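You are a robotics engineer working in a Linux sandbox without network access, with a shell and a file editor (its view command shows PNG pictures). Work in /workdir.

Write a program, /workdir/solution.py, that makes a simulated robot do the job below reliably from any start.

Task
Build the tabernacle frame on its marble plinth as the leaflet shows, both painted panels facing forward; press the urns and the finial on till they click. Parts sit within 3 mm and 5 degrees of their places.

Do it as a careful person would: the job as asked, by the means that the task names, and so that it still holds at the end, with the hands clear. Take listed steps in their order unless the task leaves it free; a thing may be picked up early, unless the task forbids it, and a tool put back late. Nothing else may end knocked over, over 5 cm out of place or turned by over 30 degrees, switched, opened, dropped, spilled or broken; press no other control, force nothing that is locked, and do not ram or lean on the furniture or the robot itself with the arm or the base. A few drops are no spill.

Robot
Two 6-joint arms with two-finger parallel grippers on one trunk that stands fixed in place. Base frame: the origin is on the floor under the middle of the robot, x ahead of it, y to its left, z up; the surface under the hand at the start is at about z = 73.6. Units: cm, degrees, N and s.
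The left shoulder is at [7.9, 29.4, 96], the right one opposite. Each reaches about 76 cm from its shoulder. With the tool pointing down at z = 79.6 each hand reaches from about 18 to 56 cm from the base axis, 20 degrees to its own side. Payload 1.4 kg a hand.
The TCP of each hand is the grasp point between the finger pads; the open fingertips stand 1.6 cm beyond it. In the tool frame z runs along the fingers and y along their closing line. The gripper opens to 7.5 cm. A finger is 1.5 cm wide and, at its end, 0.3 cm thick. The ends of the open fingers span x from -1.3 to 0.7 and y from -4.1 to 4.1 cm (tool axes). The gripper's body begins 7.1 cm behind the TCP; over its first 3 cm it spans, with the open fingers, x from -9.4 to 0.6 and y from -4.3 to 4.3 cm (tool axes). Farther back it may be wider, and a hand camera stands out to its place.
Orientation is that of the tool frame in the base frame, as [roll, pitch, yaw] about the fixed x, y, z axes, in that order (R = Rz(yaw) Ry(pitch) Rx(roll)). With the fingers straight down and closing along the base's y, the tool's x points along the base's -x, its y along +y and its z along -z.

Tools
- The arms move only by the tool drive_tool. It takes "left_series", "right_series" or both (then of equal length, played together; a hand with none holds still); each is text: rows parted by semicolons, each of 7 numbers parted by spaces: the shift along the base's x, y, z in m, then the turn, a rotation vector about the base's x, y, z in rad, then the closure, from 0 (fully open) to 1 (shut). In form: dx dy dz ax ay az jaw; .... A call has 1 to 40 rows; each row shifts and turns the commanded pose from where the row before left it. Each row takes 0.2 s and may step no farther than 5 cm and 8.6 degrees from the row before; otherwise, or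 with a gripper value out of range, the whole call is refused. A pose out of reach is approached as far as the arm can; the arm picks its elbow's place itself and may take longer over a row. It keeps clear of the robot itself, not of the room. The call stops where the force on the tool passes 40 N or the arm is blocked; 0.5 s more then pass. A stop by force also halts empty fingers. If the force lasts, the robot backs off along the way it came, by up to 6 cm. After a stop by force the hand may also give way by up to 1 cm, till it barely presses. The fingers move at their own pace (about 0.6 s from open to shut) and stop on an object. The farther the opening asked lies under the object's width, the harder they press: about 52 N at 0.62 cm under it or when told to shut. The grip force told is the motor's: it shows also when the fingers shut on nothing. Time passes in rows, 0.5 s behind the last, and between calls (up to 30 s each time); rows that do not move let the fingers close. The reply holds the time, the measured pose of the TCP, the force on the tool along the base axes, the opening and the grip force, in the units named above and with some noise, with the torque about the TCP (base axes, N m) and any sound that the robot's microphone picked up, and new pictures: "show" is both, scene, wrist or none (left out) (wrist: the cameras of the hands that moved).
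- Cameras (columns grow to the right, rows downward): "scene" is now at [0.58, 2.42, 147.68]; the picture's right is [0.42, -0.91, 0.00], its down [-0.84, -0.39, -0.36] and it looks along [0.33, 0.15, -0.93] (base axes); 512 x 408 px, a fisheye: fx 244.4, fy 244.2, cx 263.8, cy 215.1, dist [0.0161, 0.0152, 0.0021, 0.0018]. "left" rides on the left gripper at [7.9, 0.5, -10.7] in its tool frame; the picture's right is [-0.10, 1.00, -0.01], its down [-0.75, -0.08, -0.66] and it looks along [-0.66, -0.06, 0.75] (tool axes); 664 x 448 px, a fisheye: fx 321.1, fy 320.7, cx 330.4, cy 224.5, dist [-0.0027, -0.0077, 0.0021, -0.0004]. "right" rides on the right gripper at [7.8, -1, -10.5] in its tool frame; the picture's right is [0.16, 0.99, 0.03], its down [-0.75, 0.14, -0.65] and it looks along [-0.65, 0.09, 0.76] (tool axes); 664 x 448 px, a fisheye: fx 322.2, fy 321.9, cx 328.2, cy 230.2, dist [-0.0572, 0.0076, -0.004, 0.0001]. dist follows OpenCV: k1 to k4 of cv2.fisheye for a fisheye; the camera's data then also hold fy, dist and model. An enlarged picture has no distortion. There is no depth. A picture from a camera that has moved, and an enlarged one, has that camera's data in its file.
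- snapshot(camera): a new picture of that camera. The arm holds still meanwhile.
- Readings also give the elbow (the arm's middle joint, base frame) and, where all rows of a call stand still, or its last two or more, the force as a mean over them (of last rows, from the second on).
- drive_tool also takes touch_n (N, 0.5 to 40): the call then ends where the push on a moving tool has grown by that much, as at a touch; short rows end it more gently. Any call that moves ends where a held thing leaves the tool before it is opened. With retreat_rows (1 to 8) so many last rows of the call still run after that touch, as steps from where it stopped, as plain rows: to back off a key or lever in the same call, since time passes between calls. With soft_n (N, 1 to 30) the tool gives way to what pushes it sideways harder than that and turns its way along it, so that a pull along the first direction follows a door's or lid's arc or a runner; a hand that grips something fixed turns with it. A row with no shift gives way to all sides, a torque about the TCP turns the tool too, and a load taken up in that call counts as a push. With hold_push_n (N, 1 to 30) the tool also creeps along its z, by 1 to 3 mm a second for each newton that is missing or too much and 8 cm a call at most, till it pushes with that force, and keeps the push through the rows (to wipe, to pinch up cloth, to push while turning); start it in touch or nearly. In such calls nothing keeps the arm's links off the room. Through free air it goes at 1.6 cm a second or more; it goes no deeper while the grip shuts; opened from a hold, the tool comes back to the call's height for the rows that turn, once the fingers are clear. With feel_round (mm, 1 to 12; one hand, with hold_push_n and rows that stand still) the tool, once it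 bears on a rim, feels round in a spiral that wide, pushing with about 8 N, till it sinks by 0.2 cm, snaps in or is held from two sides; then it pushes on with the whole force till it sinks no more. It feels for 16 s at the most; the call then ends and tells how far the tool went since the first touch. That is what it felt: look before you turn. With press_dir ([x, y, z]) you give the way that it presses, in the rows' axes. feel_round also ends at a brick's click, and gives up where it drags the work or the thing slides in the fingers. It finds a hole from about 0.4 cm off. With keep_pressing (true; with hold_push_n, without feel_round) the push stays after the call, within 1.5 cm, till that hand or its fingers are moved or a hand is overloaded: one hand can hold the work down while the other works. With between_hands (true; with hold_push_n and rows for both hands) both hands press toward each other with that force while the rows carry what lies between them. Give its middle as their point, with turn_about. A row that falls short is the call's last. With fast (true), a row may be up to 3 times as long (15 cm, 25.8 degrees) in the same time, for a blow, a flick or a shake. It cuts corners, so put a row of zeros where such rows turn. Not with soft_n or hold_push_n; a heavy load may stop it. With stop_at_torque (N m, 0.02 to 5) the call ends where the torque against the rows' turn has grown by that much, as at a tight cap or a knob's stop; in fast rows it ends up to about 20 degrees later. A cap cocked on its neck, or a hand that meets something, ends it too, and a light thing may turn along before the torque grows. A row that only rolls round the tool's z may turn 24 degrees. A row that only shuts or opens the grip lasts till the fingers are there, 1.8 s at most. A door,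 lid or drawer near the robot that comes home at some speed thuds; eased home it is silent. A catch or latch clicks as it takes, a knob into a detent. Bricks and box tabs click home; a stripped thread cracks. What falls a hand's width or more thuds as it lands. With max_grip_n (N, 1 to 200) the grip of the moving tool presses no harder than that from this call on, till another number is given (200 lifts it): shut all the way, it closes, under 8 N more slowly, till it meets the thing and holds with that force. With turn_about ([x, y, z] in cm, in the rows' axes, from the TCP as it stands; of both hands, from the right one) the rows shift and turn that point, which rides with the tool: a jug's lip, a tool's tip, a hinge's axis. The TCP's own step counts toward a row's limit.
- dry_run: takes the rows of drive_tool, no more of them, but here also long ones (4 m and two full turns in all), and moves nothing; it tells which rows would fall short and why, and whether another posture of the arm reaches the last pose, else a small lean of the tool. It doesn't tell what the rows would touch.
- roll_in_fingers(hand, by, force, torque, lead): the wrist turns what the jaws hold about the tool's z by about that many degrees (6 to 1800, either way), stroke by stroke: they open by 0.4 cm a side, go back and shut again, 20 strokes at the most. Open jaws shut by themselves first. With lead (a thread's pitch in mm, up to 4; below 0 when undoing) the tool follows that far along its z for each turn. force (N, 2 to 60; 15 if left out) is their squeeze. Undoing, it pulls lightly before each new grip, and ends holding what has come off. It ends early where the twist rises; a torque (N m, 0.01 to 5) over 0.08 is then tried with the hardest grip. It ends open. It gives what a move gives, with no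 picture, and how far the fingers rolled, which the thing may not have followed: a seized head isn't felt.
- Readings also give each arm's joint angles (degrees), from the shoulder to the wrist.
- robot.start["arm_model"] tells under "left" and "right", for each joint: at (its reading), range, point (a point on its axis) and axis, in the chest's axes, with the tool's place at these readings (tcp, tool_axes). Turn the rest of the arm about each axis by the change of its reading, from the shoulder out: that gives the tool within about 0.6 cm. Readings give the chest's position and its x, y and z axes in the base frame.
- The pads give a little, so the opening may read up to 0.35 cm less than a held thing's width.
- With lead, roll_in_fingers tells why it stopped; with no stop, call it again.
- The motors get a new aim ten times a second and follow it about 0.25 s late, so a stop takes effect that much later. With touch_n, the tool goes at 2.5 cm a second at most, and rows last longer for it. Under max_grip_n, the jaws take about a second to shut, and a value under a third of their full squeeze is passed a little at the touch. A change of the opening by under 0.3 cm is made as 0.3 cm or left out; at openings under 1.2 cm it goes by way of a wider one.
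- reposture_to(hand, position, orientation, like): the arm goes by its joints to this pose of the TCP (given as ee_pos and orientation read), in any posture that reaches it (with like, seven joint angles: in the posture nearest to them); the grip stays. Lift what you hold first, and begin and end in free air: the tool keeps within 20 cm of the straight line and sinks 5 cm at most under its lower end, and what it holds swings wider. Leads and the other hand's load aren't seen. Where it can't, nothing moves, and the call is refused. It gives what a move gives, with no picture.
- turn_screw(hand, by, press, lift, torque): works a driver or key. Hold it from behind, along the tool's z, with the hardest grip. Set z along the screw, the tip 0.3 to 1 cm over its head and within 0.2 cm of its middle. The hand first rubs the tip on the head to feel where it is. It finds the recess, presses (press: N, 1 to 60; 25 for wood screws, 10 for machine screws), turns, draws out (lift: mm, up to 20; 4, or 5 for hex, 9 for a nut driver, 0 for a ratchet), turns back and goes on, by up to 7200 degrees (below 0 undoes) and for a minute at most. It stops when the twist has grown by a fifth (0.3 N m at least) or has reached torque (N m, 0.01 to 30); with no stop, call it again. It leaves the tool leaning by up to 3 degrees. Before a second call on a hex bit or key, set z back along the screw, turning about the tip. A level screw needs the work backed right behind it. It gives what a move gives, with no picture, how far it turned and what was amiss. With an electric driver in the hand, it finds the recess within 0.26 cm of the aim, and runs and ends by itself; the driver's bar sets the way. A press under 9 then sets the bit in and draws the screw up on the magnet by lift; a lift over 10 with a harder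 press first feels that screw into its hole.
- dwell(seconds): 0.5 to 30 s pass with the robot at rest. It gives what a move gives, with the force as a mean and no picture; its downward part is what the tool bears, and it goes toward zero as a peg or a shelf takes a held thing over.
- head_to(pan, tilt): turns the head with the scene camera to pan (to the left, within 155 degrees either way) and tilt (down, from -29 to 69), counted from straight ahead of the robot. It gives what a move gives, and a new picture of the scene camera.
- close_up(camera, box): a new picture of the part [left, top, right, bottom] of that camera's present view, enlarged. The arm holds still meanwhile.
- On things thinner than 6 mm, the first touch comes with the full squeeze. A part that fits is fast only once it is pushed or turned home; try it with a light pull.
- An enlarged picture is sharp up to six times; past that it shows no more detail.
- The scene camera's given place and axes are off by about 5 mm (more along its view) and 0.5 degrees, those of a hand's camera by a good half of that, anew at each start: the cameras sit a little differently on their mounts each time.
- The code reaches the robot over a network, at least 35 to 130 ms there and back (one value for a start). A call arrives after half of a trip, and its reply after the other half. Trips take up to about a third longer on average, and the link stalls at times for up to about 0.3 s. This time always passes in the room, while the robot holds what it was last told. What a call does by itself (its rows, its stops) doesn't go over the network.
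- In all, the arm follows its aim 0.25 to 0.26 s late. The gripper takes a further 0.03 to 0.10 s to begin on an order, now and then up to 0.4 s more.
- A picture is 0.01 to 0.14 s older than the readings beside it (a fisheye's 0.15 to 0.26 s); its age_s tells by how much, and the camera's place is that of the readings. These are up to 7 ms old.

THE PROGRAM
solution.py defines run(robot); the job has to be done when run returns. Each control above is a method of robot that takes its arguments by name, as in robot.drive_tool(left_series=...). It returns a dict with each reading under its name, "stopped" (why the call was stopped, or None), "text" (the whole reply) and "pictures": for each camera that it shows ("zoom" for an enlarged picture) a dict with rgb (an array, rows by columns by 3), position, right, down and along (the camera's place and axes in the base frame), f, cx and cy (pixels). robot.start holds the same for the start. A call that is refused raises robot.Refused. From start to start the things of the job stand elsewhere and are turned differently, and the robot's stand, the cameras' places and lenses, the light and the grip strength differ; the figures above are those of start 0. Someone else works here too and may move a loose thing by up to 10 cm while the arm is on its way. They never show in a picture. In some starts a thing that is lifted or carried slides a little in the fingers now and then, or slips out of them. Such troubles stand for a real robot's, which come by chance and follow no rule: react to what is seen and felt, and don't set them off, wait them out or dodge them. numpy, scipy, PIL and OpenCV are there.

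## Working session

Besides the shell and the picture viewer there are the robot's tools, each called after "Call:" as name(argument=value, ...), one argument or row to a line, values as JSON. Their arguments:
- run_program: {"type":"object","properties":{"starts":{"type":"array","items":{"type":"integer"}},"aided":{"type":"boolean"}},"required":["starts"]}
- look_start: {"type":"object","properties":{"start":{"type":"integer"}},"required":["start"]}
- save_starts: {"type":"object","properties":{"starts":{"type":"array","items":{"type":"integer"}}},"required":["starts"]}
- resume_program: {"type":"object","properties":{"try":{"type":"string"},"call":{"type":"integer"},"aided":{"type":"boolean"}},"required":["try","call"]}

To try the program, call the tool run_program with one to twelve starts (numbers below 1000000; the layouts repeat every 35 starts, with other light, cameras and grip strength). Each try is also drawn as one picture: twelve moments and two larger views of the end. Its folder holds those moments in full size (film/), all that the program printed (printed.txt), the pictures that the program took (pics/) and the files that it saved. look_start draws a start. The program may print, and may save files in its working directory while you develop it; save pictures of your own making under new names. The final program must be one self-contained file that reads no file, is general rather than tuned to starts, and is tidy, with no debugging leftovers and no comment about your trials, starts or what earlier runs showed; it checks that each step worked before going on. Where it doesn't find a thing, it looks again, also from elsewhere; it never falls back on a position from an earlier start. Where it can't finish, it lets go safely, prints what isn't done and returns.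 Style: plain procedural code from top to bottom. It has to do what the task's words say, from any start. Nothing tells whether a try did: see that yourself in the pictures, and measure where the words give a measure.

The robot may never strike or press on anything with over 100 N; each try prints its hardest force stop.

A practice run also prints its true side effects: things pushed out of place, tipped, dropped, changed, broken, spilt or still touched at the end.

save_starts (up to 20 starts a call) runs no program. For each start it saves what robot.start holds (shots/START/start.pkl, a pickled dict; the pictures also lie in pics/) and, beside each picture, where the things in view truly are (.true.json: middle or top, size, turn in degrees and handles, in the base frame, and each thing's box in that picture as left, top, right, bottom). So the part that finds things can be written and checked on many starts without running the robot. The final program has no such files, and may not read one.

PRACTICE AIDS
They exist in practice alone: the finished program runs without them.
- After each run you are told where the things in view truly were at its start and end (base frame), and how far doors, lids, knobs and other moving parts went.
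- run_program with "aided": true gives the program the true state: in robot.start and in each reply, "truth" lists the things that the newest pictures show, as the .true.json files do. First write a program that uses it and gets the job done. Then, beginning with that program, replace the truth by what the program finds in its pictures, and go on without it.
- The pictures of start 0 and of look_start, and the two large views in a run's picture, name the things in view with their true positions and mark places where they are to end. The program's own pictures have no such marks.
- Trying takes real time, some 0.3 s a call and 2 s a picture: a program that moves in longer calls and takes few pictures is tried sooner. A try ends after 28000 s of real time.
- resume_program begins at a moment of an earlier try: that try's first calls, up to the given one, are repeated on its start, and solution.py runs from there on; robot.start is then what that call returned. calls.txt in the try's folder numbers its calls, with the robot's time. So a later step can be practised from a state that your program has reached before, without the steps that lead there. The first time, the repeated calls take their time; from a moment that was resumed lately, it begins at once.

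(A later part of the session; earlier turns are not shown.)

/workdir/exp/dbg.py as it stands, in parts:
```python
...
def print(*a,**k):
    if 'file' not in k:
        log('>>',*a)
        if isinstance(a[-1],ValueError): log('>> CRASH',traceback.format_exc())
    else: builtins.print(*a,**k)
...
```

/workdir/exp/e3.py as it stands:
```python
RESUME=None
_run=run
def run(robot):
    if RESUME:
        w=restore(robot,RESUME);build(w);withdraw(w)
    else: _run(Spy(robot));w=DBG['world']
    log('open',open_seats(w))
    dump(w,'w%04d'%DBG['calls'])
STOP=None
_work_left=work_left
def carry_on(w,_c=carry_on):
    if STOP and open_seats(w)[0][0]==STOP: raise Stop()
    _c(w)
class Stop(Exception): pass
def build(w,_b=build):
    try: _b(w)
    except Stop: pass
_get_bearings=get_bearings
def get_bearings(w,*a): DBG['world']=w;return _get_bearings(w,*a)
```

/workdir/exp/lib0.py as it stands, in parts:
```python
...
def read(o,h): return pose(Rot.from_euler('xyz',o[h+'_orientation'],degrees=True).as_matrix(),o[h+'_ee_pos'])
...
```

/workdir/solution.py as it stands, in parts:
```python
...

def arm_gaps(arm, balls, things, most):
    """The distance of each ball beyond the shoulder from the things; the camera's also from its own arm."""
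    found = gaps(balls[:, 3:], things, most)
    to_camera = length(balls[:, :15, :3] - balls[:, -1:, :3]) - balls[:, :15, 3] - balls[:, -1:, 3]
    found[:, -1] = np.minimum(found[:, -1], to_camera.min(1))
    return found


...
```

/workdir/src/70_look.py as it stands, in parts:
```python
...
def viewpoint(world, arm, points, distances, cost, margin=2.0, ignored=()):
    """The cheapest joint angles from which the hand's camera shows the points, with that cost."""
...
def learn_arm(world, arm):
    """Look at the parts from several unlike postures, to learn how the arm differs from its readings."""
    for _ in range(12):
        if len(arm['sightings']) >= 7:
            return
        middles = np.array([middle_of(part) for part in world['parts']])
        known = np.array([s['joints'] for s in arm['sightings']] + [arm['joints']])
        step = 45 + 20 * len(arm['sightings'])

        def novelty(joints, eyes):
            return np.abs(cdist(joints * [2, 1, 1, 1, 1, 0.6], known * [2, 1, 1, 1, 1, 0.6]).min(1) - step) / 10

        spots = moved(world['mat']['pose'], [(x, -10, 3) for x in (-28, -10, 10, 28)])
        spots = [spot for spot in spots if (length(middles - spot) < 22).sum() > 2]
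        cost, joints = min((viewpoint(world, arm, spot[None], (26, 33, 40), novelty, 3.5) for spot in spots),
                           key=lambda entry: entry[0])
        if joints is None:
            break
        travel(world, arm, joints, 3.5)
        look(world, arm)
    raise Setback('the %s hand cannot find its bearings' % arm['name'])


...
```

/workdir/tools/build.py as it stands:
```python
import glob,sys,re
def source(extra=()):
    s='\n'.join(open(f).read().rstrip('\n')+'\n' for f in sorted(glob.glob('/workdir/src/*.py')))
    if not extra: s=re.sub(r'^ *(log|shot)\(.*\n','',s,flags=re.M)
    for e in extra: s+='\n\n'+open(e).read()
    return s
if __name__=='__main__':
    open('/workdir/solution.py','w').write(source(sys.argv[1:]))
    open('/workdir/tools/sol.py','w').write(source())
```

```bash
cd /workdir && python tools/build.py && awk 'length>120' solution.py; grep -n "log(\|shot(\|pickle\|open(\|truth\|DBG\|import time" solution.py; wc solution.py; python -m pyflakes solution.py 2>&1 | head; cat src/30_camera.py src/40_fit.py
```

```text
333:            'centre': np.array([picture['cx'], picture['cy']]) - 0.5, 'rgb': rgb, 'tones': np.log(rgb) @ TONES}
1438:    picture = world['robot'].snapshot(camera=arm['name'])['pictures'][arm['name']]
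  2467  15476 122596 solution.py
python3.13: No module named pyflakes

# ---------------------------------------------------------------- pictures

# Brightness and two hues; the hues weigh more, as shadows leave them alone.
TONES = np.float32([[0.22, 0.22, 0.22], [1.0, -1.0, 0.0], [0.5, 0.5, -1.0]]).T


def camera_pose(picture):
    axes = np.stack([picture['right'], picture['down'], picture['along']], 1)
    return pose(Rotation.from_matrix(axes).as_matrix(), picture['position'])


def make_view(picture, camera, balls=np.zeros((0, 4))):
    """A picture made ready for fitting. The camera is a dict that holds its pose; the balls stand for the arms."""
    rgb = cv2.GaussianBlur(picture['rgb'].astype(np.float32), (0, 0), 0.8) + 30
    return {'camera': camera, 'balls': balls, 'size': np.array(rgb.shape[1::-1]), 'dist': picture.get('dist'),
            'focal': np.array([picture['f'], picture.get('fy', picture['f'])]),
            'centre': np.array([picture['cx'], picture['cy']]) - 0.5, 'rgb': rgb, 'tones': np.log(rgb) @ TONES}


def mosaic(tiles, focal=950):
    """One picture from enlarged pictures that share their camera's axes."""
    corners = np.array([(np.outer((0, 1), t['rgb'].shape[1::-1]) - [t['cx'], t['cy']]) * focal / t['f'] for t in tiles])
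    low = corners[:, 0].min(0)
    size = (corners[:, 1].max(0) - low).astype(int)
    total = np.zeros((size[1], size[0], 4), np.float32)
    for tile, corner in zip(tiles, corners[:, 0] - low):
        ratio = focal / tile['f']
        feather = np.outer(*(np.bartlett(n) for n in tile['rgb'].shape[:2]))[..., None]
        total += cv2.warpAffine(np.dstack([tile['rgb'] * feather, feather]).astype(np.float32),
                                np.c_[ratio * np.eye(2), corner + (ratio - 1) / 2], size)
    return dict(tiles[0], rgb=total[..., :3] / np.maximum(total[..., 3:], 1e-9), f=focal, cx=-low[0], cy=-low[1])


def eye_of(view):
    return view['camera']['pose'][:3, 3]


def lens_stretch(view, off):
    return 1 + sum(k * np.minimum(off, 1.3) ** (2 * n + 2) for n, k in enumerate(view['dist']))


def project(view, points):
    local = moved(inverse(view['camera']['pose']), points)
    if view['dist'] is None:
        flat = local[..., :2] / np.maximum(local[..., 2:], 1e-3)
    else:
        off = np.arctan2(length(local[..., :2]), local[..., 2])
        flat = unit(local[..., :2]) * (off * lens_stretch(view, off))[..., None]
    return view['centre'] + view['focal'] * flat


def sight_lines(view, pixels):
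    flat = (np.asarray(pixels) - view['centre']) / view['focal']
    if view['dist'] is not None:
        off = bent = length(flat)
        for _ in range(4):
            off = bent / lens_stretch(view, off)
        flat = unit(flat) * np.tan(np.minimum(off, 1.5))[..., None]
    return unit(flat @ view['camera']['pose'][:3, :2].T + view['camera']['pose'][:3, 2])


def on_level(view, pixels, z):
    """Where the sight lines through the pixels meet a height."""
    lines = sight_lines(view, pixels)
    return eye_of(view) + lines * (z - eye_of(view)[2]) / np.minimum(lines[..., 2:], -0.01)


def in_frame(view, pixels, border=3):
    inside = ((pixels > border) & (pixels < view['size'] - 1 - border)).all(-1)
    if view['dist'] is not None:
        inside &= length((pixels - view['centre']) / view['focal']) < 0.98
    return inside


def sample(image, pixels):
    flat = pixels.reshape(-1, 2).astype(np.float32)
    padded = np.resize(flat, (len(flat) // 1024 + 1, 1024, 2)) if len(flat) else np.zeros((1, 1, 2), np.float32)
    values = cv2.remap(image, padded, None, cv2.INTER_LINEAR, borderMode=cv2.BORDER_REPLICATE)
    return values.reshape(-1, *image.shape[2:])[:len(flat)].reshape(pixels.shape[:-1] + image.shape[2:])


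def hidden(eye, points, things, balls):
    """Which of the points have one of the things or balls between them and the eye."""
    far = length(points - eye)
    rays = (points - eye) / far[:, None]

    def shadowed(spheres):
        middles, radii = spheres[:, :3] - eye, spheres[:, 3]
        depth = rays @ middles.T
        return (dot(middles, middles) - depth ** 2 < radii ** 2) & (depth - radii < far[:, None]) & (depth > -radii)

    covered = shadowed(balls[length(balls[:, :3] - eye) > balls[:, 3] + 1.5] + [0, 0, 0, 0.2]).any(1)
    spheres = np.array([[*middle_of(thing), thing['shape']['radius']] for thing in things]).reshape(-1, 4)
    for thing, near in zip(things, shadowed(spheres).T):
        near = np.flatnonzero(near & ~covered)
        if len(near):
            normals, offsets = thing['shape']['planes'][..., :3], thing['shape']['planes'][..., 3]
            outside = normals @ ((eye - thing['pose'][:3, 3]) @ thing['pose'][:3, :3]) + offsets - thing.get('halo', 0)
            rate = normals @ (rays[near] @ thing['pose'][:3, :3]).T + 1e-12
            meet = -outside[..., None] / rate
            enter = np.where(rate < 0, meet, 0.0).max(1)
            leave = np.where(rate > 0, meet, np.inf).min(1)
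            covered[near] = (np.minimum(leave, far[near]) - enter > 0.08).any(0)
    return covered


def middle_of(thing):
    return moved(thing['pose'], thing['shape']['middle'])


def visible(view, points, things):
    """The numbers of those points that a view shows."""
    keep = np.flatnonzero(in_frame(view, project(view, points)))
    return keep[~hidden(eye_of(view), points[keep], things, view['balls'])] if len(keep) else keep


def contour(thing, eye):
    """Points, tangents and weights of the edges that a thing turns to an eye, and the way out of its outline."""
    eye = moved(inverse(thing['pose']), eye)
    point, tangent, first, second, bevel = np.split(thing['shape']['edges'], [3, 6, 9, 12], 1)
    sight = unit(eye - point)
    facing = np.sort([dot(first, sight), dot(second, sight)], 0)
    between, across = unit(first + second), unit(np.cross(tangent, sight))
    outline = facing[0] < 0
    across = across * (np.sign(dot(across, between)) * outline)[:, None]
    point = point + bevel * np.where(outline[:, None], across, between)
    bend = dot(first, second)
    weight = np.where(outline | (bend > 0.999), 1.0, 0.3 * (bend < 0.75)) * (facing[1] > 0.12)
    in_shade = np.minimum(first @ thing['pose'][2, :3], second @ thing['pose'][2, :3]) < -0.9
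    weight *= np.where((np.abs(facing[0]) < 0.06) | in_shade, 0.3, 1)
    points, tangents, weights, ways_out = [point], [tangent], [weight], [across]
    centre, radius, outward, upward = np.split(thing['shape']['flanks'], [3, 4, 5], 1)
    level = (eye - centre) * [1, 1, 0]
    cosine = (radius - upward * (eye - centre)[:, 2:] / outward) / length(level)[:, None]
    for side in (-1, 1):
        out = cosine * unit(level) + side * np.sqrt(np.maximum(1 - cosine ** 2, 0)) * np.cross(Z, unit(level))
        points.append(centre + radius * out)
        tangents.append(outward * Z - upward * out)
        weights.append(1.0 * (np.abs(cosine[:, 0]) < 0.9))
        ways_out.append(outward * out + upward * Z)
    weights = np.concatenate(weights)
    shown, axes = np.flatnonzero(weights), thing['pose'][:3, :3]
    return (moved(thing['pose'], np.vstack(points)[shown]), np.vstack(tangents)[shown] @ axes.T, weights[shown],
            np.vstack(ways_out)[shown] @ axes.T)


def seen_contour(view, thing, things):
    found = contour(thing, eye_of(view))
    keep = visible(view, found[0], things)
    return [column[keep] for column in found]


def seen_skin(view, thing, things):
    """Points and paints of the surface that a view shows."""
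    skin = thing['shape']['skin']
    points, normals = moved(thing['pose'], skin[:, :3]), skin[:, 3:6] @ thing['pose'][:3, :3].T
    facing = np.flatnonzero((dot(normals, unit(eye_of(view) - points)) > 0.3) & (skin[:, 6] != PLAIN))
    keep = facing[visible(view, points[facing], things)]
    return points[keep], skin[keep, 6].astype(int)


def pixel_normals(view, points, tangents):
    pixels = project(view, points)
    along = unit(project(view, points + 0.01 * tangents) - pixels)
    return pixels, along[:, ::-1] * [1, -1]


def edge_candidates(view, pixels, normals, reach, count=4):
    """Offsets along each normal at which the picture has an edge running the right way, and their strengths."""
    steps = np.arange(-reach - 2, reach + 3)
    along = normals[:, ::-1] * [1, -1]
    line = pixels[:, None] + steps[:, None] * normals[:, None]
    before, on, after = (sample(view['rgb'], line + k * along[:, None]) for k in (-1.5, 0, 1.5))
    profile = (before + on + after) / 3
    slope = (profile[:, 2:] - profile[:, :-2]) / 2
    left, peak, right, sideways = (length(change / profile[:, 2:-2] @ TONES) for change in
                                   (slope[:, :-2], slope[:, 1:-1], slope[:, 2:], (after - before)[:, 2:-2] / 3))
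    vertex = 0.5 * (right - left) / np.maximum(2 * peak - left - right, 1e-6)
    strength = np.where((np.abs(vertex) < 0.75) & (peak > 0.012) & (peak > 1.5 * sideways), peak, 0)
    strength[:, 1:][strength[:, :-1] > 0] = 0
    offset = steps[2:-2] + vertex * (strength > 0)
    top = np.argsort(-strength, 1)[:, :count]
    return np.take_along_axis(offset, top, 1), np.take_along_axis(strength, top, 1)


def edge_field(view, blur):
    """Edge directions as doubled angles, nearly independent of contrast."""
    fields = view.setdefault('fields', {})
    if blur not in fields:
        gx, gy = (cv2.Sobel(view['tones'], cv2.CV_32F, 1 - k, k, scale=1 / 8) for k in range(2))
        xx, yy, xy = dot(gx, gx), dot(gy, gy), dot(gx, gy)
        fields[blur] = cv2.GaussianBlur(np.dstack([xx - yy, 2 * xy]) / (xx + yy + 0.03 ** 2)[..., None], (0, 0), blur)
    return fields[blur]


def best_shift(view, found, blur, reach):
    """How well a contour covers the edges when best shifted, by up to so many pixels, and that shift."""
    points, tangents, weights = (column[::len(column) // 300 + 1] for column in found[:3])
    pixels, normals = pixel_normals(view, points, tangents)
    doubled = np.stack([normals[:, 0] ** 2 - normals[:, 1] ** 2, 2 * normals[:, 0] * normals[:, 1]], 1)
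    count = int(reach / blur) + 1
    shifts = blur * np.mgrid[-count:count + 1, -count:count + 1].reshape(2, -1).T
    edges = sample(edge_field(view, blur), pixels + shifts[:, None])
    scores = np.einsum('snk,nk->s', edges, doubled * weights[:, None]) / (weights.sum() + 5) - 1e-4 * length(shifts)
    return scores.max(), shifts[scores.argmax()]


def best(entries):
    return max(entries, key=lambda entry: entry[0])

# ---------------------------------------------------------------- fitting poses to edges

def among(item, items):
    return any(item is other for other in items)


def without(items, *dropped):
    return [item for item in items if not among(item, dropped)]


def move_along(items, motion):
    for item in items:
        item['pose'] = motion @ item['pose']


def freedom(members, centre, shifts, turns, axes=np.eye(3)):
    """Things and cameras that may move as one, by about so many cm along and degrees about the axes."""
    basis = np.zeros((6, 6))
    basis[:3, :3], basis[3:, 3:] = axes * shifts, axes * np.radians(turns)
    return {'members': members, 'centre': np.array(centre), 'basis': basis}


def edge_matches(view, thing, things, spread):
    """For each contour point: how its edge moves with it in pixels per cm, the miss in pixels, and a weight."""
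    points, tangents, weights, ways_out = seen_contour(view, thing, things)
    if len(points) < 5:
        return None
    pixels, normals = pixel_normals(view, points, tangents)
    rates = dot(project(view, points[:, None] + 0.01 * np.eye(3)) - pixels[:, None], normals[:, None]) / 0.01
    blur = np.maximum(spread * length(rates), 0.7)
    offsets, strengths = edge_candidates(view, pixels, normals, min(int(3 * np.median(blur)) + 1, 90))
    likely = strengths / (strengths + 0.06) * np.exp(-0.5 * (offsets / blur[:, None]) ** 2)
    top = np.arange(len(points)), likely.argmax(1)
    close = (strengths[top] > 0) & (np.abs(offsets[top]) < 0.8 + 0.05 * length(rates))
    trust = weights * likely[top] / (likely.sum(1) + 0.15) / (0.25 + (0.02 * length(rates)) ** 2 + 0.05 * blur ** 2)
    return {'points': points, 'rates': rates, 'misses': offsets[top], 'trust': trust / 10,
            'shown': weights.sum(), 'matched': weights @ close}


def fit(views, targets, things, freedoms, spreads):
    """Move the freedoms' members till the targets' contours lie on the views' edges; gives the covariance."""
    amounts = np.zeros(6 * len(freedoms))
    for spread in spreads:
        normal, pull = np.eye(len(amounts)), -amounts
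        for view, thing in itertools.product(views, targets):
            found = edge_matches(view, thing, things, spread)
            if found is not None:
                slopes = np.zeros((len(found['points']), len(amounts)))
                for k, free in enumerate(freedoms):
                    sense = among(thing, free['members']) - among(view['camera'], free['members'])
                    if sense:
                        levers = np.cross(found['points'] - free['centre'], found['rates'])
                        slopes[:, 6 * k:6 * k + 6] = sense * np.hstack([found['rates'], levers]) @ free['basis']
                normal = normal + slopes.T @ (slopes * found['trust'][:, None])
                pull = pull + slopes.T @ (found['trust'] * found['misses'])
        steps = np.linalg.solve(normal, pull)
        amounts = amounts + steps
        for free, step in zip(freedoms, steps.reshape(-1, 6)):
            twist = free['basis'] @ step
            move_along(free['members'], shift(twist[:3]) @ turn(np.degrees(twist[3:]), free['centre']))
            free['centre'] = free['centre'] + twist[:3]
    return inverse(normal)


def agreement(views, targets, things):
    """The share of the targets' visible contour that lies on edges, and the number of visible samples."""
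    found = [edge_matches(view, thing, things, 0.04) for view in views for thing in targets]
    shown = sum(f['shown'] for f in found if f)
    return sum(f['matched'] for f in found if f) / max(shown, 1), shown


def swing_into_line(view, targets, things, degrees):
    """Turn a view's camera by up to so many degrees, till the contours roughly cover the edges."""
    found = group_contour(view, targets, things)
    camera, start, tried = view['camera'], view['camera']['pose'], []
    for roll in 1.5 * np.arange(-(degrees // 1.5), degrees // 1.5 + 1):
        camera['pose'] = start @ turn(roll * Z)
        score, offset = best_shift(view, found, 2, np.radians(degrees) * view['focal'][0])
        right, down = np.degrees(offset / view['focal'])
        tried.append((score, camera['pose'] @ turn([down, -right, 0])))
    camera['pose'] = best(tried)[1]


def group_contour(view, group, things):
    return [np.concatenate(column) for column in zip(*(seen_contour(view, thing, things) for thing in group))]


def slide_into_line(view, group, others, reach, yaws):
    """Slide things on their level, by up to so many cm, till their contours roughly cover the edges."""
    middle, tried = middle_of(group[0]), []
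    pixels = reach * view['focal'][0] / length(middle - eye_of(view))
    for yaw in yaws:
        trial = [dict(thing, pose=turn(yaw * Z, middle) @ thing['pose']) for thing in group]
        score, offset = best_shift(view, group_contour(view, trial, others + trial), int(pixels / 16) + 1, pixels)
        place = on_level(view, project(view, middle) + offset, middle[2])
        tried.append((score, shift(place - middle) @ turn(yaw * Z, middle)))
    move_along(group, best(tried)[1])
```

```bash
cd /workdir && cat src/50_find.py; grep -n "\['force'\]" solution.py
```

```text
# ---------------------------------------------------------------- finding things

HUES = {GOLD: (76, 32), BLUE: (250, 28), RED: (30, 22), MARBLE: (186, 30), SKY: (220, 50)}
GOOD_MATCH = 0.5


def fit_border(view, ridges, at, scale, reach):
    """The mat's pose in which the middle of its border runs along the brightest ridges within reach."""
    corners = rectangle(*(MAT_SIZE - MAT_BORDER) * scale, 0)
    sides = zip(corners, np.roll(corners, -1, 0))
    line = np.vstack([table(spaced(a, b, 1), np.cross(unit(b - a), Z)) for a, b in sides])
    pixels = project(view, moved(at, line[:, None, :3] + np.arange(-reach, reach, 0.05)[:, None] * line[:, None, 3:]))
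    crests = ndimage.gaussian_filter(sample(ridges, pixels), (1, 4)).argmax(1)
    sights = sight_lines(view, pixels[np.arange(len(line)), crests])

    def misses(change):
        to_mat = inverse(at @ shift(change[:3]) @ turn(change[3:]))
        eye, ways = moved(to_mat, eye_of(view)), sights @ to_mat[:3, :3].T
        return dot(eye - ways * eye[2] / ways[:, 2:] - line[:, :3], line[:, 3:])

    change = least_squares(misses, np.zeros(6), loss='cauchy', f_scale=reach / 10).x
    return at @ shift(change[:3]) @ turn(change[3:])


def find_mat(world, view, level):
    """Find the mat by its pale border, taking it to lie at that height, and the table's end on its right."""
    paleness = view['tones'] @ np.float32([1.5, 0, 1])
    ridges = np.minimum(cv2.morphologyEx(paleness, cv2.MORPH_TOPHAT, np.ones((15, 15))), 0.15)
    step = 0.3
    lines = np.arange(-85, 85, step), np.arange(-55, 55, step)
    grid = np.dstack(np.meshgrid(*lines, [0]))
    tried = []
    for yaw in np.arange(-115, -65, 0.7):
        frame = shift([52, 0, level]) @ turn(yaw * Z)
        seen = sample(ridges, project(view, moved(frame, grid)))
        sums = [seen.sum(k) for k in range(2)]
        sums = [row - np.convolve(row, np.ones(15) / 15, 'same') for row in sums]
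        for scale in np.arange(0.86, 1.1, 0.0025):
            apart = np.round((MAT_SIZE - MAT_BORDER) * scale / step).astype(int)
            pairs = [np.sqrt(np.maximum(row[n:], 0) * np.maximum(row[:-n], 0)) for row, n in zip(sums, apart)]
            middle = [line[pair.argmax()] + n * step / 2 for line, pair, n in zip(lines, pairs, apart)]
            tried.append((sum(map(np.max, pairs)), scale, frame @ shift([*middle, 0])))
    _, world['scale'], at = best(tried)
    mat = world['mat'] = {'pose': at, 'shape': shape(mat_pieces()[0], world['scale'])}
    for reach in (2.5, 1):
        mat['pose'] = fit_border(view, ridges, mat['pose'], world['scale'], reach)
    fit([view], [mat], [], [freedom([mat], at[:3, 3], 1, [0.5, 0.5, 1])], (0.1, 0.1, 0.07, 0.05))
    move_along([mat, view['camera']], turn(np.degrees(np.cross(mat['pose'][:3, 2], Z)), eye_of(view)))
    across = MAT_SIZE[0] / 2 + np.arange(1, 30, 0.5)
    strip = np.dstack(np.meshgrid(across, np.arange(-22, 22), [-MAT_THICKNESS])) * world['scale']
    hues = np.median(sample(view['tones'], project(view, moved(mat['pose'], strip))), 0)[:, 1:]
    world['wall'] = across[np.append(length(hues[:-1] - hues[0]) > 0.1, True).argmax()]
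    furnish(world)
    return agreement([view], [mat], world['fixtures'])[0] > 0.4


def paint_maps(world, view):
    """For each paint, how much each pixel looks like it; the mat's grey is the reference."""
    if 'paints' not in view:
        pixels = np.dstack(np.meshgrid(*(np.arange(1.5, n, 4) for n in view['size'])))
        points = on_level(view, pixels, world['mat']['pose'][2, 3])
        outside, hues = beyond_mat(world, points).max(-1), sample(view['tones'], pixels)[..., 1:]

        def bare(where):
            some = slice(None, None, where.sum() // 2000 + 1)
            return hues[where][some][visible(view, points[where][some], blockers(world))]

        on_mat, on_table = bare(outside < -2), bare((outside > -0.5) & (outside < 3))
        if len(on_mat) > 100:
            view['camera']['grey'][:] = np.median(on_mat, 0)
        grey = view['camera']['grey']
        off_mat = cv2.resize(outside.astype(np.float32), view['size']) > -1
        maps = []
        for direction, width in map(np.radians, HUES.values()):
            axes = np.float32([[np.cos(direction), np.sin(direction)], [-np.sin(direction), np.cos(direction)]])
            along, across = np.moveaxis((view['tones'][..., 1:] - grey) @ axes.T, -1, 0)
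            table_tint = np.percentile((on_table - grey) @ axes[0], 90) if len(on_table) > 50 else 0.3 * axes[0, 1]
            least = np.where(off_mat, np.float32(np.clip(table_tint + 0.04, 0.05, 0.42)), np.float32(0.05))
            maps.append(np.clip((along - least) / 0.08, 0, 1)
                        * np.clip((along * float(np.tan(width)) - np.abs(across)) / 0.05 + 0.5, 0, 1))
        view['paints'] = maps
    return view['paints']


def painted(maps, pixels, paints):
    """The maps' values at the pixels, each in its own paint."""
    values = np.zeros(pixels.shape[:-1], np.float32)
    for paint in set(paints):
        values[..., paints == paint] = sample(maps[paint], pixels[..., paints == paint, :])
    return values


def main_paint(form):
    return int(form['skin'][0, 6])


def fringe(view, points, ways_out):
    """Points just outside an outline."""
    apart = 0.15 + 3 * length(points - eye_of(view)) / view['focal'][0]
    return (points + apart[:, None] * ways_out)[length(ways_out) > 0.5]


def likeness(world, views, thing, others):
    """From 0 to 1: how well the views bear out a thing's pose, by its edges and paints."""
    things, inside, around = others + [thing], [], []
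    for view in views:
        maps = paint_maps(world, view)
        points, paints = seen_skin(view, thing, things)
        inside.append(painted(maps, project(view, points), paints))
        points, _, _, ways_out = seen_contour(view, thing, things)
        beside = on_level(view, project(view, fringe(view, points, ways_out)), world['mat']['pose'][2, 3] + 0.05)
        around.append(sample(maps[main_paint(thing['shape'])], project(view, beside[visible(view, beside, things)])))
    inside, around = np.concatenate(inside), np.concatenate(around)
    matched, shown = agreement(views, [thing], things)
    filled, spilt = (inside.sum() + 0.5) / (len(inside) + 1), around.sum() / (len(around) + 5)
    return matched * shown / (shown + 3) * np.sqrt(filled) * (1 - spilt)


def blobs(world, view):
    """Patches of paint that the known things leave unexplained, and maps that count for and against each paint."""
    maps, step, known = paint_maps(world, view), 3, world['parts'] + world['fixtures']
    some = np.max([m[1::step, 1::step] for m in maps], 0) > 0.5
    pixels = np.argwhere(some)[:, ::-1] * step + 1
    points = on_level(view, pixels, world['mat']['pose'][2, 3] - MAT_THICKNESS)
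    explained = np.zeros(some.shape, np.uint8)
    explained[some] = ~in_frame(view, pixels) | hidden(eye_of(view), points, known, view['balls'])
    explained = cv2.dilate(explained, np.ones((3, 3)))
    some[some] = beyond_mat(world, points).max(1) < 10
    some = ndimage.binary_fill_holes(ndimage.binary_opening(some & (explained == 0), np.ones((2, 2))))
    labels, count = ndimage.label(some)
    cells = np.argwhere(some)
    patches = [cells[labels[some] == k + 1, ::-1] * step - 0.5 for k in range(count)]
    weight = 1 - cv2.resize(explained.astype(np.float32), view['size'])
    return patches, [(2 * m - 1) * weight for m in maps]


def on_edge(world, place):
    return -0.6 < beyond_mat(world, place).max() < 1.8


def stances(world, kind, rests, place):
    """For each way of resting at a place, the orientations through a full turn."""
    form, mat = world['shapes'][kind], world['mat']['pose']
    side = beyond_mat(world, place).argmax()
    outward = mat[:3, side] * np.sign((place - mat[:3, 3]) @ mat[:3, side])
    for rest, tilt in itertools.product(rests, (0, 15, 30) if on_edge(world, place) else (0,)):
        folds = FOLDS[kind] if abs(turn(rest)[2, 2]) > 0.99 else 1
        radius = length(moved(turn(rest), form['corners'] - form['middle'])[:, :2]).max()
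        yaws = np.linspace(0, 360 / folds, int(8 * radius / folds) + 2, endpoint=False) if folds else [0]
        yield [(turn(tilt * np.cross(Z, outward)) @ turn(yaw * Z) @ turn(rest))[:3, :3] for yaw in yaws]


def resting_freedom(world, thing, doubt=1):
    middle, shifts, turns = middle_of(thing), [0.7, 0.7, 0.003], [0.01, 0.01, 12]
    if moved(thing['pose'], thing['shape']['corners'])[:, 2].min() > world['mat']['pose'][2, 3] + 0.8:
        shifts, turns = [0.4, 0.4, 0.2], [3, 3, 8]
    elif on_edge(world, middle):
        shifts, turns = [0.7, 0.7, 0.1], [5, 5, 12]
    return freedom([thing], middle, doubt * np.array(shifts), doubt * np.array(turns))


def proposals(world, view, kind, rests, patch, votes):
    """The few poses in which a kind of part would best cover a patch."""
    form, level, centre = world['shapes'][kind], world['mat']['pose'][2, 3], patch.mean(0)
    shifts = (patch - centre)[np.random.default_rng(0).permutation(len(patch))[:700], None]
    open_view, found = dict(view, balls=np.zeros((0, 4))), []
    for turns in stances(world, kind, rests, on_level(view, centre, level + 0.8)):
        ring = []
        for axes in turns:
            height = level - ((form['corners'] - form['middle']) @ axes[2]).min()
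            thing = {'shape': form, 'pose': pose(axes, on_level(view, centre, height) - axes @ form['middle'])}
            points, paints = seen_skin(open_view, thing, [])
            rims, _, _, ways_out = contour(thing, eye_of(view))
            beside = fringe(view, rims, ways_out)
            beside = beside[~hidden(eye_of(view), 2 * beside - eye_of(view), [thing], open_view['balls'])]
            some = np.random.default_rng(0).permutation(len(points))[:60]
            inside = painted(votes, project(view, points[some]) + shifts, paints[some])
            around = sample(votes[main_paint(form)], project(view, beside[::len(beside) // 40 + 1]) + shifts)
            scores = inside.sum(1) / max(len(some), 10) - 0.6 * around.mean(1)
            ring.append((scores.max(), axes, centre + shifts[scores.argmax(), 0], height))
        found += [entry for k, entry in enumerate(ring)
                  if entry[0] >= max(ring[k - 1][0], ring[(k + 1) % len(ring)][0], 0.45)]
    for _, axes, pixel, height in sorted(found, key=lambda entry: -entry[0])[:2 + len(rests) + len(found) // 4]:
        thing = {'kind': kind, 'shape': form}
        for _ in range(2):
            thing['pose'] = settled(world, form, axes, on_level(view, pixel, height))
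            height = middle_of(thing)[2]
        yield thing


def best_match(world, views, kinds, known, patch, votes, any_rest):
    """The part, of these kinds, that explains a patch of the first view best."""
    view, matches = views[0], [{'score': 0}]
    far = length(on_level(view, patch.mean(0), world['mat']['pose'][2, 3]) - eye_of(view))
    for kind in kinds:
        form = world['shapes'][kind]
        area = (sample(votes[main_paint(form)], patch) > 0).sum() * (3 * far / view['focal'][0]) ** 2
        if area > 0.2 * form['size'].max() * min(form['size'][:2]):
            yaws = np.linspace(-1, 1, 7) * min(90 / form['size'].max(), 24)
            for thing in proposals(world, view, kind, RESTS[kind][:None if any_rest else 1], patch, votes):
                for reach in (6, 0.9) if main_paint(form) == MARBLE else (0.9,):
                    slide_into_line(view, [thing], known, reach, yaws)
                free = resting_freedom(world, thing)
                fit(views, [thing], known + [thing], [free], (0.1, 0.3, 0.25, 0.15, 0.07, 0.04))
                matches.append(dict(thing, score=likeness(world, views, thing, known)))
    return max(matches, key=lambda match: match['score'])


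def missing_kinds(world):
    return [kind for kind, count in COUNT.items() if sum(part['kind'] == kind for part in world['parts']) < count]


def find_parts(world, view):
    """Add to the world what the view shows of the missing parts, the surest and likeliest first."""
    any_rest = False
    while missing_kinds(world):
        count, (patches, votes) = len(world['parts']), blobs(world, view)
        matches = [best_match(world, [view], missing_kinds(world), blockers(world), patch, votes, any_rest)
                   for patch in patches]
        matches = sorted((m for m in matches if m['score'] > GOOD_MATCH), key=lambda match: -match['score'])
        for match in matches:
            apart = gaps(table(middle_of(match), 0), world['parts'], 1)[0] > 0
            if apart and match['score'] > matches[0]['score'] - 0.2 and match['kind'] in missing_kinds(world):
                world['parts'].append(match)
        if len(world['parts']) == count:
            if any_rest:
                return
            any_rest = True
892:    arm['force'] = np.array(reply.get(name + '_mean force', reply[name + '_wrist_force']))
```

```bash
cd /workdir && ls runs | tail -3 && sed -i "/arm\['force'\] = np.array(reply.get/d" src/60_arm.py && cat >> exp/dbg.py <<'E'
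_read_arm=read_arm
def read_arm(arm,reply):
    arm['force']=np.array(reply.get(arm['name']+'_mean force',reply[arm['name']+'_wrist_force']));_read_arm(arm,reply)
E
grep -c "_read_arm=" exp/dbg.py; python tools/build.py && python - <<'E'
import ast,re,collections
s=open('/workdir/solution.py').read();t=ast.parse(s)
names=collections.Counter(n.id for n in ast.walk(t) if isinstance(n,ast.Name) and isinstance(n.ctx,ast.Load))
for n in t.body:
    if isinstance(n,ast.FunctionDef) and not names[n.name]: print('unused fn',n.name)
    if isinstance(n,ast.Assign):
        for m in ast.walk(n.targets[0]):
            if isinstance(m,ast.Name) and not names[m.id]: print('unused const',m.id)
    if isinstance(n,(ast.Import,ast.ImportFrom)):
        for a in n.names:
            if not names[a.asname or a.name]: print('unused import',a.name)
for f in t.body:
    if isinstance(f,ast.FunctionDef):
        ld={m.id for m in ast.walk(f) if isinstance(m,ast.Name) and isinstance(m.ctx,ast.Load)}
        st={m.id for m in ast.walk(f) if isinstance(m,ast.Name) and isinstance(m.ctx,ast.Store)}|{a.arg for a in f.args.args}
        if st-ld-{'_'}: print('unused local',f.name,st-ld-{'_'})
keys=collections.Counter(re.findall(r"'([a-z_]+)'",s));print('single keys',[k for k,v in keys.items() if v==1])
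print('\n'.join(l for l in s.split('\n') if '#' in l and '-----' not in l))
print(len(s.split('\n')),max(map(len,s.split('\n'))))
E
```

```text
060_start161
060_start172
060_start173
1
unused fn run
unused local edge_matches {'ways_out'}
unused local arm_gaps {'arm'}
unused local learn_arm {'cost'}
single keys ['down', 'along', 'position', 'fy', 'halo', 'fields', 'cauchy', 'same', 'arm_model', 'point', 'at', 'tool_axes', 'range', 'tcp', 'xyz', '_orientation', '_ee_pos', '_grip_width', '_series', 'pop', 'zoom', 'jac', 'left']
# A shape is made of convex solids (they hide and they collide), edge samples (point, tangent,
# the two faces' normals, bevel), flank samples of turned surfaces (centre, radius, normal)
# and skin samples (point, normal, paint).
# Nominal sizes. Each part's origin is the middle of its foot, x runs along the frame, -y is the front.
# How many there are of each kind, and in how many turns about z it looks the same (0: round).
# The turns from upright in which each kind can rest, the likeliest first.
# Brightness and two hues; the hues weigh more, as shadows leave them alone.
# An arm's true pose differs from its readings. The model of that difference has 23 numbers: shift and turn
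# of the foot, six joint offsets, four sags, shift and turn of the camera's mount, and reach lost at full stretch.
# What the latest picture shows beyond that model is the trim, which holds till the arm travels on.
STIFFNESS = np.repeat([122, 17.5], 3)  # N cm per degree
# The arms are covered with balls (x, y, z, radius); the fingers' balls are tight, the others generous.
# Along a finger: z, its range in x, and its thickness.
# The leaflet's steps after the plinth: kind, place along the plinth, height of its foot,
# and how far it slides down onto its seat.
# A capital is let go this far up its peg, as the landscape leaves the fingers no room lower down.
# Where the fingers can pinch each kind: x, z, the height of the face below, the width,
# the turns of the closing line from y, and how much less that pinch is liked.
# Some parts can be taken askew in steps of these turns; they right themselves between the pads.
# A base may be let go with this tilt, from which it drops upright.
# A fingertip would catch in the sill's slot.
# Where to try a part on its seat: how far along the line of sight, where the camera is least sure, and across it.
2467 120
```

```bash
cd /workdir && sed -i "s/points, tangents, weights, ways_out = seen_contour(view, thing, things)/points, tangents, weights, _ = seen_contour(view, thing, things)/" src/40_fit.py && sed -i "s/arm_gaps(arm, /arm_gaps(/" src/*.py && python - <<'E'
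p='/workdir/src/70_look.py';s=open(p).read()
old="""        cost, joints = min((viewpoint(world, arm, spot[None], (26, 33, 40), novelty, 3.5) for spot in spots),
                           key=lambda entry: entry[0])
"""
new="""        _, joints = min((viewpoint(world, arm, spot[None], (26, 33, 40), novelty, 3.5) for spot in spots),
                        key=lambda entry: entry[0])
"""
assert old in s;open(p,'w').write(s.replace(old,new))
E
grep -n "arm_gaps" src/*.py exp/dbg.py exp/e3.py; python tools/build.py && python -c "
import solution" && cp solution.py final_061.py && md5sum solution.py
```

```text
src/65_move.py:28:def arm_gaps(balls, things, most):
src/65_move.py:43:    return np.minimum(arm_gaps(balls, obstacles(world, held), most).min(1),
src/80_plan.py:106:        apart, margins = arm_gaps(balls, things, 1.8), np.clip(0.25 * balls[:, 3:, 3], 0.1, 0.6)
src/85_skill.py:215:        apart = arm_gaps(arm_balls(arm, joints, arm['width']), obstacles(world, part), 1)
f09add22abd3a0d8668c5232deac42f2  solution.py
```

Call:
run_program(
  starts=[200,201,202,203,204,205,206],
)

```text
start 200: the program ran to its end; ended at 1240 s after 500 calls; force stops 0; side effects: none; picture: runs/061_start200/film.png
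truly, at the start (base frame, cm): marble plinth middle [49.2, 8.4, 76.7], turned -113.0 degrees; blue pedestal middle [58.8, -19.9, 77.6], turned -9.0 degrees; column base middle [49.6, -35.0, 76.4], turned 53.0 degrees; red column middle [45.6, -18.9, 80.7], turned -49.0 degrees; column capital middle [39.6, 9.2, 75.9], turned 165.0 degrees; blue pedestal middle [38.9, -1.9, 77.6], turned 118.0 degrees; column base middle [29.3, -22.6, 76.4], turned 10.0 degrees; red column middle [46.3, -24.5, 80.7], turned 81.0 degrees; column capital middle [59.5, -33.0, 75.9], turned 161.0 degrees; blue apron panel middle [58.5, 5.6, 76.9], turned 83.0 degrees; gilt sill middle [54.9, 34.2, 75.7], turned -94.0 degrees; landscape panel middle [54.0, -26.6, 81.4], turned -24.0 degrees; blue frieze middle [46.8, 32.8, 77.1], turned 84.0 degrees; gilt cornice middle [36.3, 36.0, 76.0], turned 71.0 degrees; gilt pediment middle [66.5, 35.1, 77.3], turned -68.0 degrees; gilt urn middle [28.3, -30.2, 76.3], turned -83.0 degrees
truly, at the end (base frame, cm): marble plinth middle [49.2, 8.4, 76.7], turned -113.0 degrees; blue pedestal middle [46.7, 1.7, 79.9], turned 67.0 degrees; column base middle [49.6, -35.0, 76.4], turned 53.0 degrees; red column middle [45.6, -18.9, 80.7], turned -49.0 degrees; column capital middle [39.6, 9.2, 75.9], turned 165.0 degrees; column base middle [53.4, 15.8, 82.7], turned 54.0 degrees; red column middle [46.3, -24.5, 80.7], turned 81.0 degrees; column capital middle [59.5, -33.0, 75.9], turned 161.0 degrees; blue apron panel middle [49.2, 8.4, 78.2], turned -114.0 degrees; gilt sill middle [49.7, 8.4, 81.8], turned 70.0 degrees; landscape panel middle [54.0, -26.6, 81.4], turned -24.0 degrees; blue frieze middle [46.8, 32.8, 77.1], turned 84.0 degrees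; gilt cornice middle [36.3, 36.0, 76.0], turned 71.0 degrees; gilt pediment middle [66.5, 35.1, 77.3], turned -68.0 degrees; gilt urn middle [28.3, -30.2, 76.3], turned -83.0 degrees; gilt urn middle [30.9, -14.8, 76.3], turned 78.0 degrees
Setback: the base does not sit on its seat
Setback: the plinth is not in sight
Setback: the plinth is not in sight
Setback: the plinth is not in sight
Setback: the plinth is not in sight
Setback: the plinth is not in sight
Setback: the plinth is not in sight
Setback: the plinth is not in sight
Setback: the plinth is not in sight
Setback: the plinth is not in sight
Setback: the plinth is not in sight
Not done: the apron is not in place; the pedestal is not in place; the pedestal is not in place; the sill is not in place; the base is not in place; the base is not in place; the column is not in place; the column is not in place; the landscape is not in place; the capital is not in place; the capital is not in place; the frieze is not in place; the cornice is not in place; the pediment is not in place; the finial is not in place; the urn is not in place; the urn is not in place

start 201: the program ran to its end; ended at 1290 s after 663 calls; force stops 0; side effects: none; picture: runs/061_start201/film.png
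truly, at the start (base frame, cm): marble plinth middle [46.1, 19.2, 76.8], turned -83.0 degrees; blue pedestal middle [38.9, 6.8, 77.6], turned -46.0 degrees; column base middle [26.5, -22.1, 76.4], turned -160.0 degrees; red column middle [47.5, -4.3, 80.8], turned 104.0 degrees; column capital middle [36.6, 18.4, 76.0], turned 173.0 degrees; blue pedestal middle [42.6, 3.0, 77.6], turned 46.0 degrees; red column middle [46.6, -10.5, 80.8], turned 39.0 degrees; column capital middle [41.1, -22.0, 76.0], turned 167.0 degrees; blue apron panel middle [57.8, 19.2, 76.9], turned 85.0 degrees; gilt sill middle [55.3, 45.7, 75.8], turned -96.0 degrees; landscape panel middle [55.5, -11.9, 81.4], turned 85.0 degrees; blue frieze middle [44.4, 46.1, 77.2], turned 82.0 degrees; gilt cornice middle [38.4, 51.9, 76.1], turned 87.0 degrees; gilt pediment middle [61.8, 47.8, 77.4], turned -110.0 degrees; gilt urn middle [51.5, -9.6, 76.4], turned 137.0 degrees; gilt urn middle [50.4, 6.1, 76.4], turned 103.0 degrees
truly, at the end (base frame, cm): marble plinth middle [46.1, 19.2, 76.8], turned -83.0 degrees; column base middle [45.3, 26.2, 82.3], turned -118.0 degrees; red column middle [45.3, 26.2, 88.1], turned 179.0 degrees; column base middle [46.9, 12.1, 82.3], turned 22.0 degrees; red column middle [46.9, 12.1, 88.1], turned 53.0 degrees; gilt sill middle [46.1, 19.2, 80.5], turned 96.0 degrees; landscape panel middle [46.1, 19.3, 86.5], turned -84.0 degrees; blue frieze middle [46.1, 19.1, 94.7], turned -83.0 degrees; gilt cornice middle [46.1, 19.0, 95.7], turned -83.0 degrees; gilt pediment middle [46.1, 19.1, 97.9], turned 97.0 degrees; gilt urn middle [45.2, 26.9, 97.5], turned 172.0 degrees; gilt urn middle [47.0, 11.3, 97.5], turned -114.0 degrees; red finial middle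 [46.1, 19.1, 100.6], turned 172.0 degrees
The frame is built.

start 202: the program ran to its end; ended at 1479 s after 781 calls; force stops 0; side effects: none; picture: runs/061_start202/film.png
truly, at the start (base frame, cm): marble plinth middle [46.9, 13.5, 76.5], turned -71.0 degrees; blue pedestal middle [34.5, 4.3, 77.3], turned 2.0 degrees; column base middle [30.0, 3.4, 75.7], turned -58.0 degrees; red column middle [54.2, -10.2, 80.5], turned 149.0 degrees; column capital middle [38.4, 27.6, 75.7], turned -35.0 degrees; blue pedestal middle [68.8, -24.4, 77.3], turned 145.0 degrees; column base middle [31.7, -21.7, 75.8], turned -175.0 degrees; red column middle [52.4, -16.7, 80.5], turned 172.0 degrees; column capital middle [57.1, -29.6, 75.7], turned 152.0 degrees; blue apron panel middle [58.9, 15.0, 76.6], turned 93.0 degrees; gilt sill middle [30.7, 38.3, 75.5], turned 91.0 degrees; landscape panel middle [61.2, -16.1, 81.1], turned -86.0 degrees; blue frieze middle [41.9, 41.1, 76.9], turned 92.0 degrees; gilt cornice middle [51.0, 39.0, 75.8], turned -95.0 degrees; gilt pediment middle [61.6, 49.0, 77.1], turned 92.0 degrees; gilt urn middle [38.4, -25.1, 76.0], turned -19.0 degrees
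truly, at the end (base frame, cm): marble plinth middle [46.9, 13.5, 76.5], turned -71.0 degrees; column base middle [44.6, 20.1, 82.0], turned -171.0 degrees; red column middle [44.6, 20.2, 87.8], turned 180.0 degrees; column base middle [49.3, 6.8, 82.0], turned -131.0 degrees; red column middle [49.3, 6.8, 87.8], turned -171.0 degrees; gilt sill middle [46.9, 13.5, 80.2], turned -71.0 degrees; landscape panel middle [46.9, 13.5, 86.2], turned -71.0 degrees; blue frieze middle [46.9, 13.4, 94.4], turned -70.0 degrees; gilt cornice middle [47.0, 13.4, 95.4], turned 109.0 degrees; gilt pediment middle [47.0, 13.4, 97.6], turned 109.0 degrees; gilt urn middle [44.3, 20.8, 97.2], turned 19.0 degrees; gilt urn middle [49.6, 6.1, 97.2], turned 94.0 degrees; red finial middle [47.0, 13.4, 100.3], turned -130.0 degrees
Setback: the left arm cannot reach that far
Setback: the left hand is held up
The frame is built.

start 203: the program ran to its end; ended at 1323 s after 690 calls; force stops 0; side effects: none; picture: runs/061_start203/film.png
truly, at the start (base frame, cm): marble plinth middle [43.8, 17.0, 76.1], turned -108.0 degrees; blue pedestal middle [42.9, -28.6, 76.9], turned 144.0 degrees; column base middle [35.2, 12.0, 75.8], turned -20.0 degrees; red column middle [48.0, -9.4, 80.0], turned 102.0 degrees; column capital middle [35.7, 19.3, 75.3], turned 75.0 degrees; blue pedestal middle [27.2, 14.5, 76.9], turned -108.0 degrees; column base middle [33.0, -35.5, 75.5], turned -70.0 degrees; red column middle [47.9, -18.6, 80.0], turned -169.0 degrees; column capital middle [51.5, -5.3, 75.3], turned 91.0 degrees; blue apron panel middle [54.3, 14.4, 76.3], turned 90.0 degrees; gilt sill middle [30.9, 31.4, 75.2], turned 84.0 degrees; landscape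 panel middle [56.4, -14.8, 80.7], turned -146.0 degrees; blue frieze middle [39.5, 42.0, 76.5], turned 98.0 degrees; gilt cornice middle [48.1, 38.7, 75.4], turned -90.0 degrees; gilt pediment middle [57.8, 48.4, 76.7], turned -96.0 degrees; gilt urn middle [31.8, -25.4, 75.7], turned 145.0 degrees
truly, at the end (base frame, cm): marble plinth middle [43.8, 17.0, 76.1], turned -108.0 degrees; column base middle [46.0, 23.6, 81.5], turned 25.0 degrees; red column middle [46.0, 23.6, 87.3], turned 134.0 degrees; column base middle [41.7, 10.4, 81.5], turned 57.0 degrees; red column middle [41.7, 10.3, 87.3], turned -124.0 degrees; gilt sill middle [43.9, 17.0, 79.8], turned 72.0 degrees; landscape panel middle [43.9, 17.0, 85.7], turned -108.0 degrees; blue frieze middle [43.8, 16.9, 93.8], turned -108.0 degrees; gilt cornice middle [43.8, 16.9, 94.7], turned -108.0 degrees; gilt pediment middle [43.9, 16.9, 96.9], turned -108.0 degrees; gilt urn middle [41.5, 9.6, 96.5], turned -137.0 degrees; gilt urn middle [46.2, 24.3, 96.5], turned -32.0 degrees; red finial middle [43.9, 16.9, 99.6], turned -131.0 degrees
The frame is built.

start 204: the program ran to its end; ended at 1399 s after 712 calls; force stops 0; side effects: none; picture: runs/061_start204/film.png
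truly, at the start (base frame, cm): marble plinth middle [37.8, 16.1, 75.7], turned -162.0 degrees; blue pedestal middle [25.6, -29.0, 76.6], turned -89.0 degrees; column base middle [33.0, -16.6, 75.4], turned 32.0 degrees; red column middle [47.5, -11.6, 79.7], turned 105.0 degrees; column capital middle [45.5, -30.0, 75.0], turned 133.0 degrees; blue pedestal middle [39.7, -19.5, 76.6], turned -45.0 degrees; column base middle [28.5, 1.6, 75.4], turned -39.0 degrees; red column middle [44.5, -18.3, 79.7], turned -5.0 degrees; column capital middle [47.8, -34.3, 75.0], turned 159.0 degrees; blue apron panel middle [54.2, 13.2, 75.9], turned 89.0 degrees; gilt sill middle [28.5, 43.7, 74.8], turned -103.0 degrees; landscape panel middle [53.5, -16.8, 80.4], turned -22.0 degrees; blue frieze middle [39.8, 41.5, 76.1], turned 102.0 degrees; gilt cornice middle [47.1, 38.2, 75.1], turned 95.0 degrees; gilt pediment middle [53.6, 41.6, 76.3], turned 81.0 degrees; gilt urn middle [42.5, -9.2, 75.3], turned 17.0 degrees
truly, at the end (base frame, cm): marble plinth middle [37.8, 16.1, 75.7], turned -162.0 degrees; column base middle [31.2, 13.9, 81.2], turned 87.0 degrees; red column middle [31.2, 13.9, 87.0], turned 30.0 degrees; gilt sill middle [37.9, 16.0, 79.5], turned -163.0 degrees; blue frieze middle [37.9, 16.0, 93.5], turned -163.0 degrees; gilt cornice middle [37.9, 16.0, 94.5], turned 17.0 degrees; gilt pediment middle [37.9, 16.0, 96.7], turned 17.0 degrees; gilt urn middle [45.4, 18.3, 96.3], turned 153.0 degrees; gilt urn middle [30.5, 13.7, 96.3], turned -177.0 degrees; red finial middle [37.9, 16.0, 99.4], turned -133.0 degrees
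Setback: the left arm was stopped in row 8 (left hand): the held thing left the tool; the commanded pose is now the measured one
The frame is built.

start 205: the program ran to its end; ended at 1380 s after 715 calls; force stops 0; side effects: none; picture: runs/061_start205/film.png
truly, at the start (base frame, cm): marble plinth middle [44.0, 1.4, 76.1], turned 96.0 degrees; blue pedestal middle [43.9, -35.7, 77.0], turned 62.0 degrees; column base middle [64.3, -34.3, 75.8], turned 80.0 degrees; red column middle [52.6, -21.6, 80.3], turned -90.0 degrees; column capital middle [35.1, 12.0, 75.3], turned -57.0 degrees; blue pedestal middle [58.7, -16.0, 77.0], turned -127.0 degrees; column base middle [56.3, -36.1, 75.8], turned 104.0 degrees; red column middle [48.3, -31.5, 80.3], turned 10.0 degrees; column capital middle [35.7, -17.7, 75.3], turned -42.0 degrees; blue apron panel middle [57.9, 3.8, 76.3], turned 82.0 degrees; gilt sill middle [56.5, 30.5, 75.1], turned -80.0 degrees; landscape panel middle [58.2, -27.5, 81.0], turned 127.0 degrees; blue frieze middle [45.5, 33.4, 76.6], turned 100.0 degrees; gilt cornice middle [38.8, 30.2, 75.4], turned 94.0 degrees; gilt pediment middle [67.0, 37.1, 76.8], turned 73.0 degrees; gilt urn middle [36.1, -39.5, 75.7], turned -102.0 degrees
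truly, at the end (base frame, cm): marble plinth middle [44.0, 1.4, 76.1], turned 96.0 degrees; column base middle [44.9, -6.0, 81.9], turned 133.0 degrees; red column middle [44.9, -6.0, 88.0], turned -62.0 degrees; blue pedestal middle [43.1, 8.7, 79.0], turned 7.0 degrees; column base middle [43.2, 8.7, 81.9], turned 20.0 degrees; red column middle [43.2, 8.7, 88.0], turned 60.0 degrees; column capital middle [43.2, 8.7, 92.1], turned -83.0 degrees; gilt sill middle [44.0, 1.4, 80.1], turned -83.0 degrees; landscape panel middle [44.0, 1.3, 86.3], turned -84.0 degrees; blue frieze middle [44.0, 1.3, 94.9], turned -83.0 degrees; gilt cornice middle [44.0, 1.3, 95.9], turned 97.0 degrees; gilt pediment middle [44.1, 1.3, 98.2], turned -83.0 degrees; gilt urn middle [44.9, -6.8, 97.8], turned -99.0 degrees; gilt urn middle [43.0, 9.5, 97.8], turned -143.0 degrees; red finial middle [44.1, 1.3, 101.0], turned -144.0 degrees
The frame is built.

start 206: the program ran to its end; ended at 1495 s after 771 calls; force stops 0; side effects: none; picture: runs/061_start206/film.png
truly, at the start (base frame, cm): marble plinth middle [47.2, 3.5, 76.3], turned -103.0 degrees; blue pedestal middle [34.9, -7.5, 77.2], turned -112.0 degrees; column base middle [63.1, -31.8, 76.0], turned 99.0 degrees; red column middle [49.6, -21.3, 80.5], turned -151.0 degrees; column capital middle [41.1, -13.8, 75.5], turned -5.0 degrees; blue pedestal middle [35.9, -35.2, 77.2], turned 70.0 degrees; column base middle [31.1, 6.6, 76.0], turned 172.0 degrees; red column middle [48.0, -28.7, 80.5], turned 76.0 degrees; column capital middle [49.1, -10.7, 75.5], turned -80.0 degrees; blue apron panel middle [59.4, 4.0, 76.5], turned 87.0 degrees; gilt sill middle [35.7, 38.0, 75.3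], turned -81.0 degrees; landscape panel middle [58.2, -28.5, 81.2], turned 87.0 degrees; blue frieze middle [45.4, 33.6, 76.8], turned 92.0 degrees; gilt cornice middle [54.6, 32.8, 75.6], turned 74.0 degrees; gilt pediment middle [68.0, 29.9, 77.0], turned 20.0 degrees; gilt urn middle [24.6, -10.3, 75.0], turned 121.0 degrees
truly, at the end (base frame, cm): marble plinth middle [47.2, 3.5, 76.3], turned -103.0 degrees; blue pedestal middle [48.8, 10.7, 79.2], turned 77.0 degrees; column base middle [45.5, -3.7, 82.1], turned 125.0 degrees; red column middle [48.9, 10.7, 88.1], turned -101.0 degrees; column capital middle [48.9, 10.7, 92.2], turned -13.0 degrees; column base middle [48.9, 10.7, 82.1], turned 131.0 degrees; red column middle [45.6, -3.7, 88.1], turned 121.0 degrees; gilt sill middle [47.2, 3.5, 80.2], turned 77.0 degrees; landscape panel middle [47.2, 3.5, 86.5], turned -103.0 degrees; blue frieze middle [47.2, 3.5, 95.0], turned 77.0 degrees; gilt cornice middle [47.3, 3.5, 96.0], turned 77.0 degrees; gilt pediment middle [47.3, 3.4, 98.4], turned 77.0 degrees; gilt urn middle [49.0, 11.5, 97.9], turned -73.0 degrees; gilt urn middle [45.5, -4.5, 97.9], turned -117.0 degrees; red finial middle [47.3, 3.4, 101.2], turned 48.0 degrees
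Setback: the left arm was stopped in row 7 (left hand): the held thing left the tool; the commanded pose is now the measured one
The frame is built.
```

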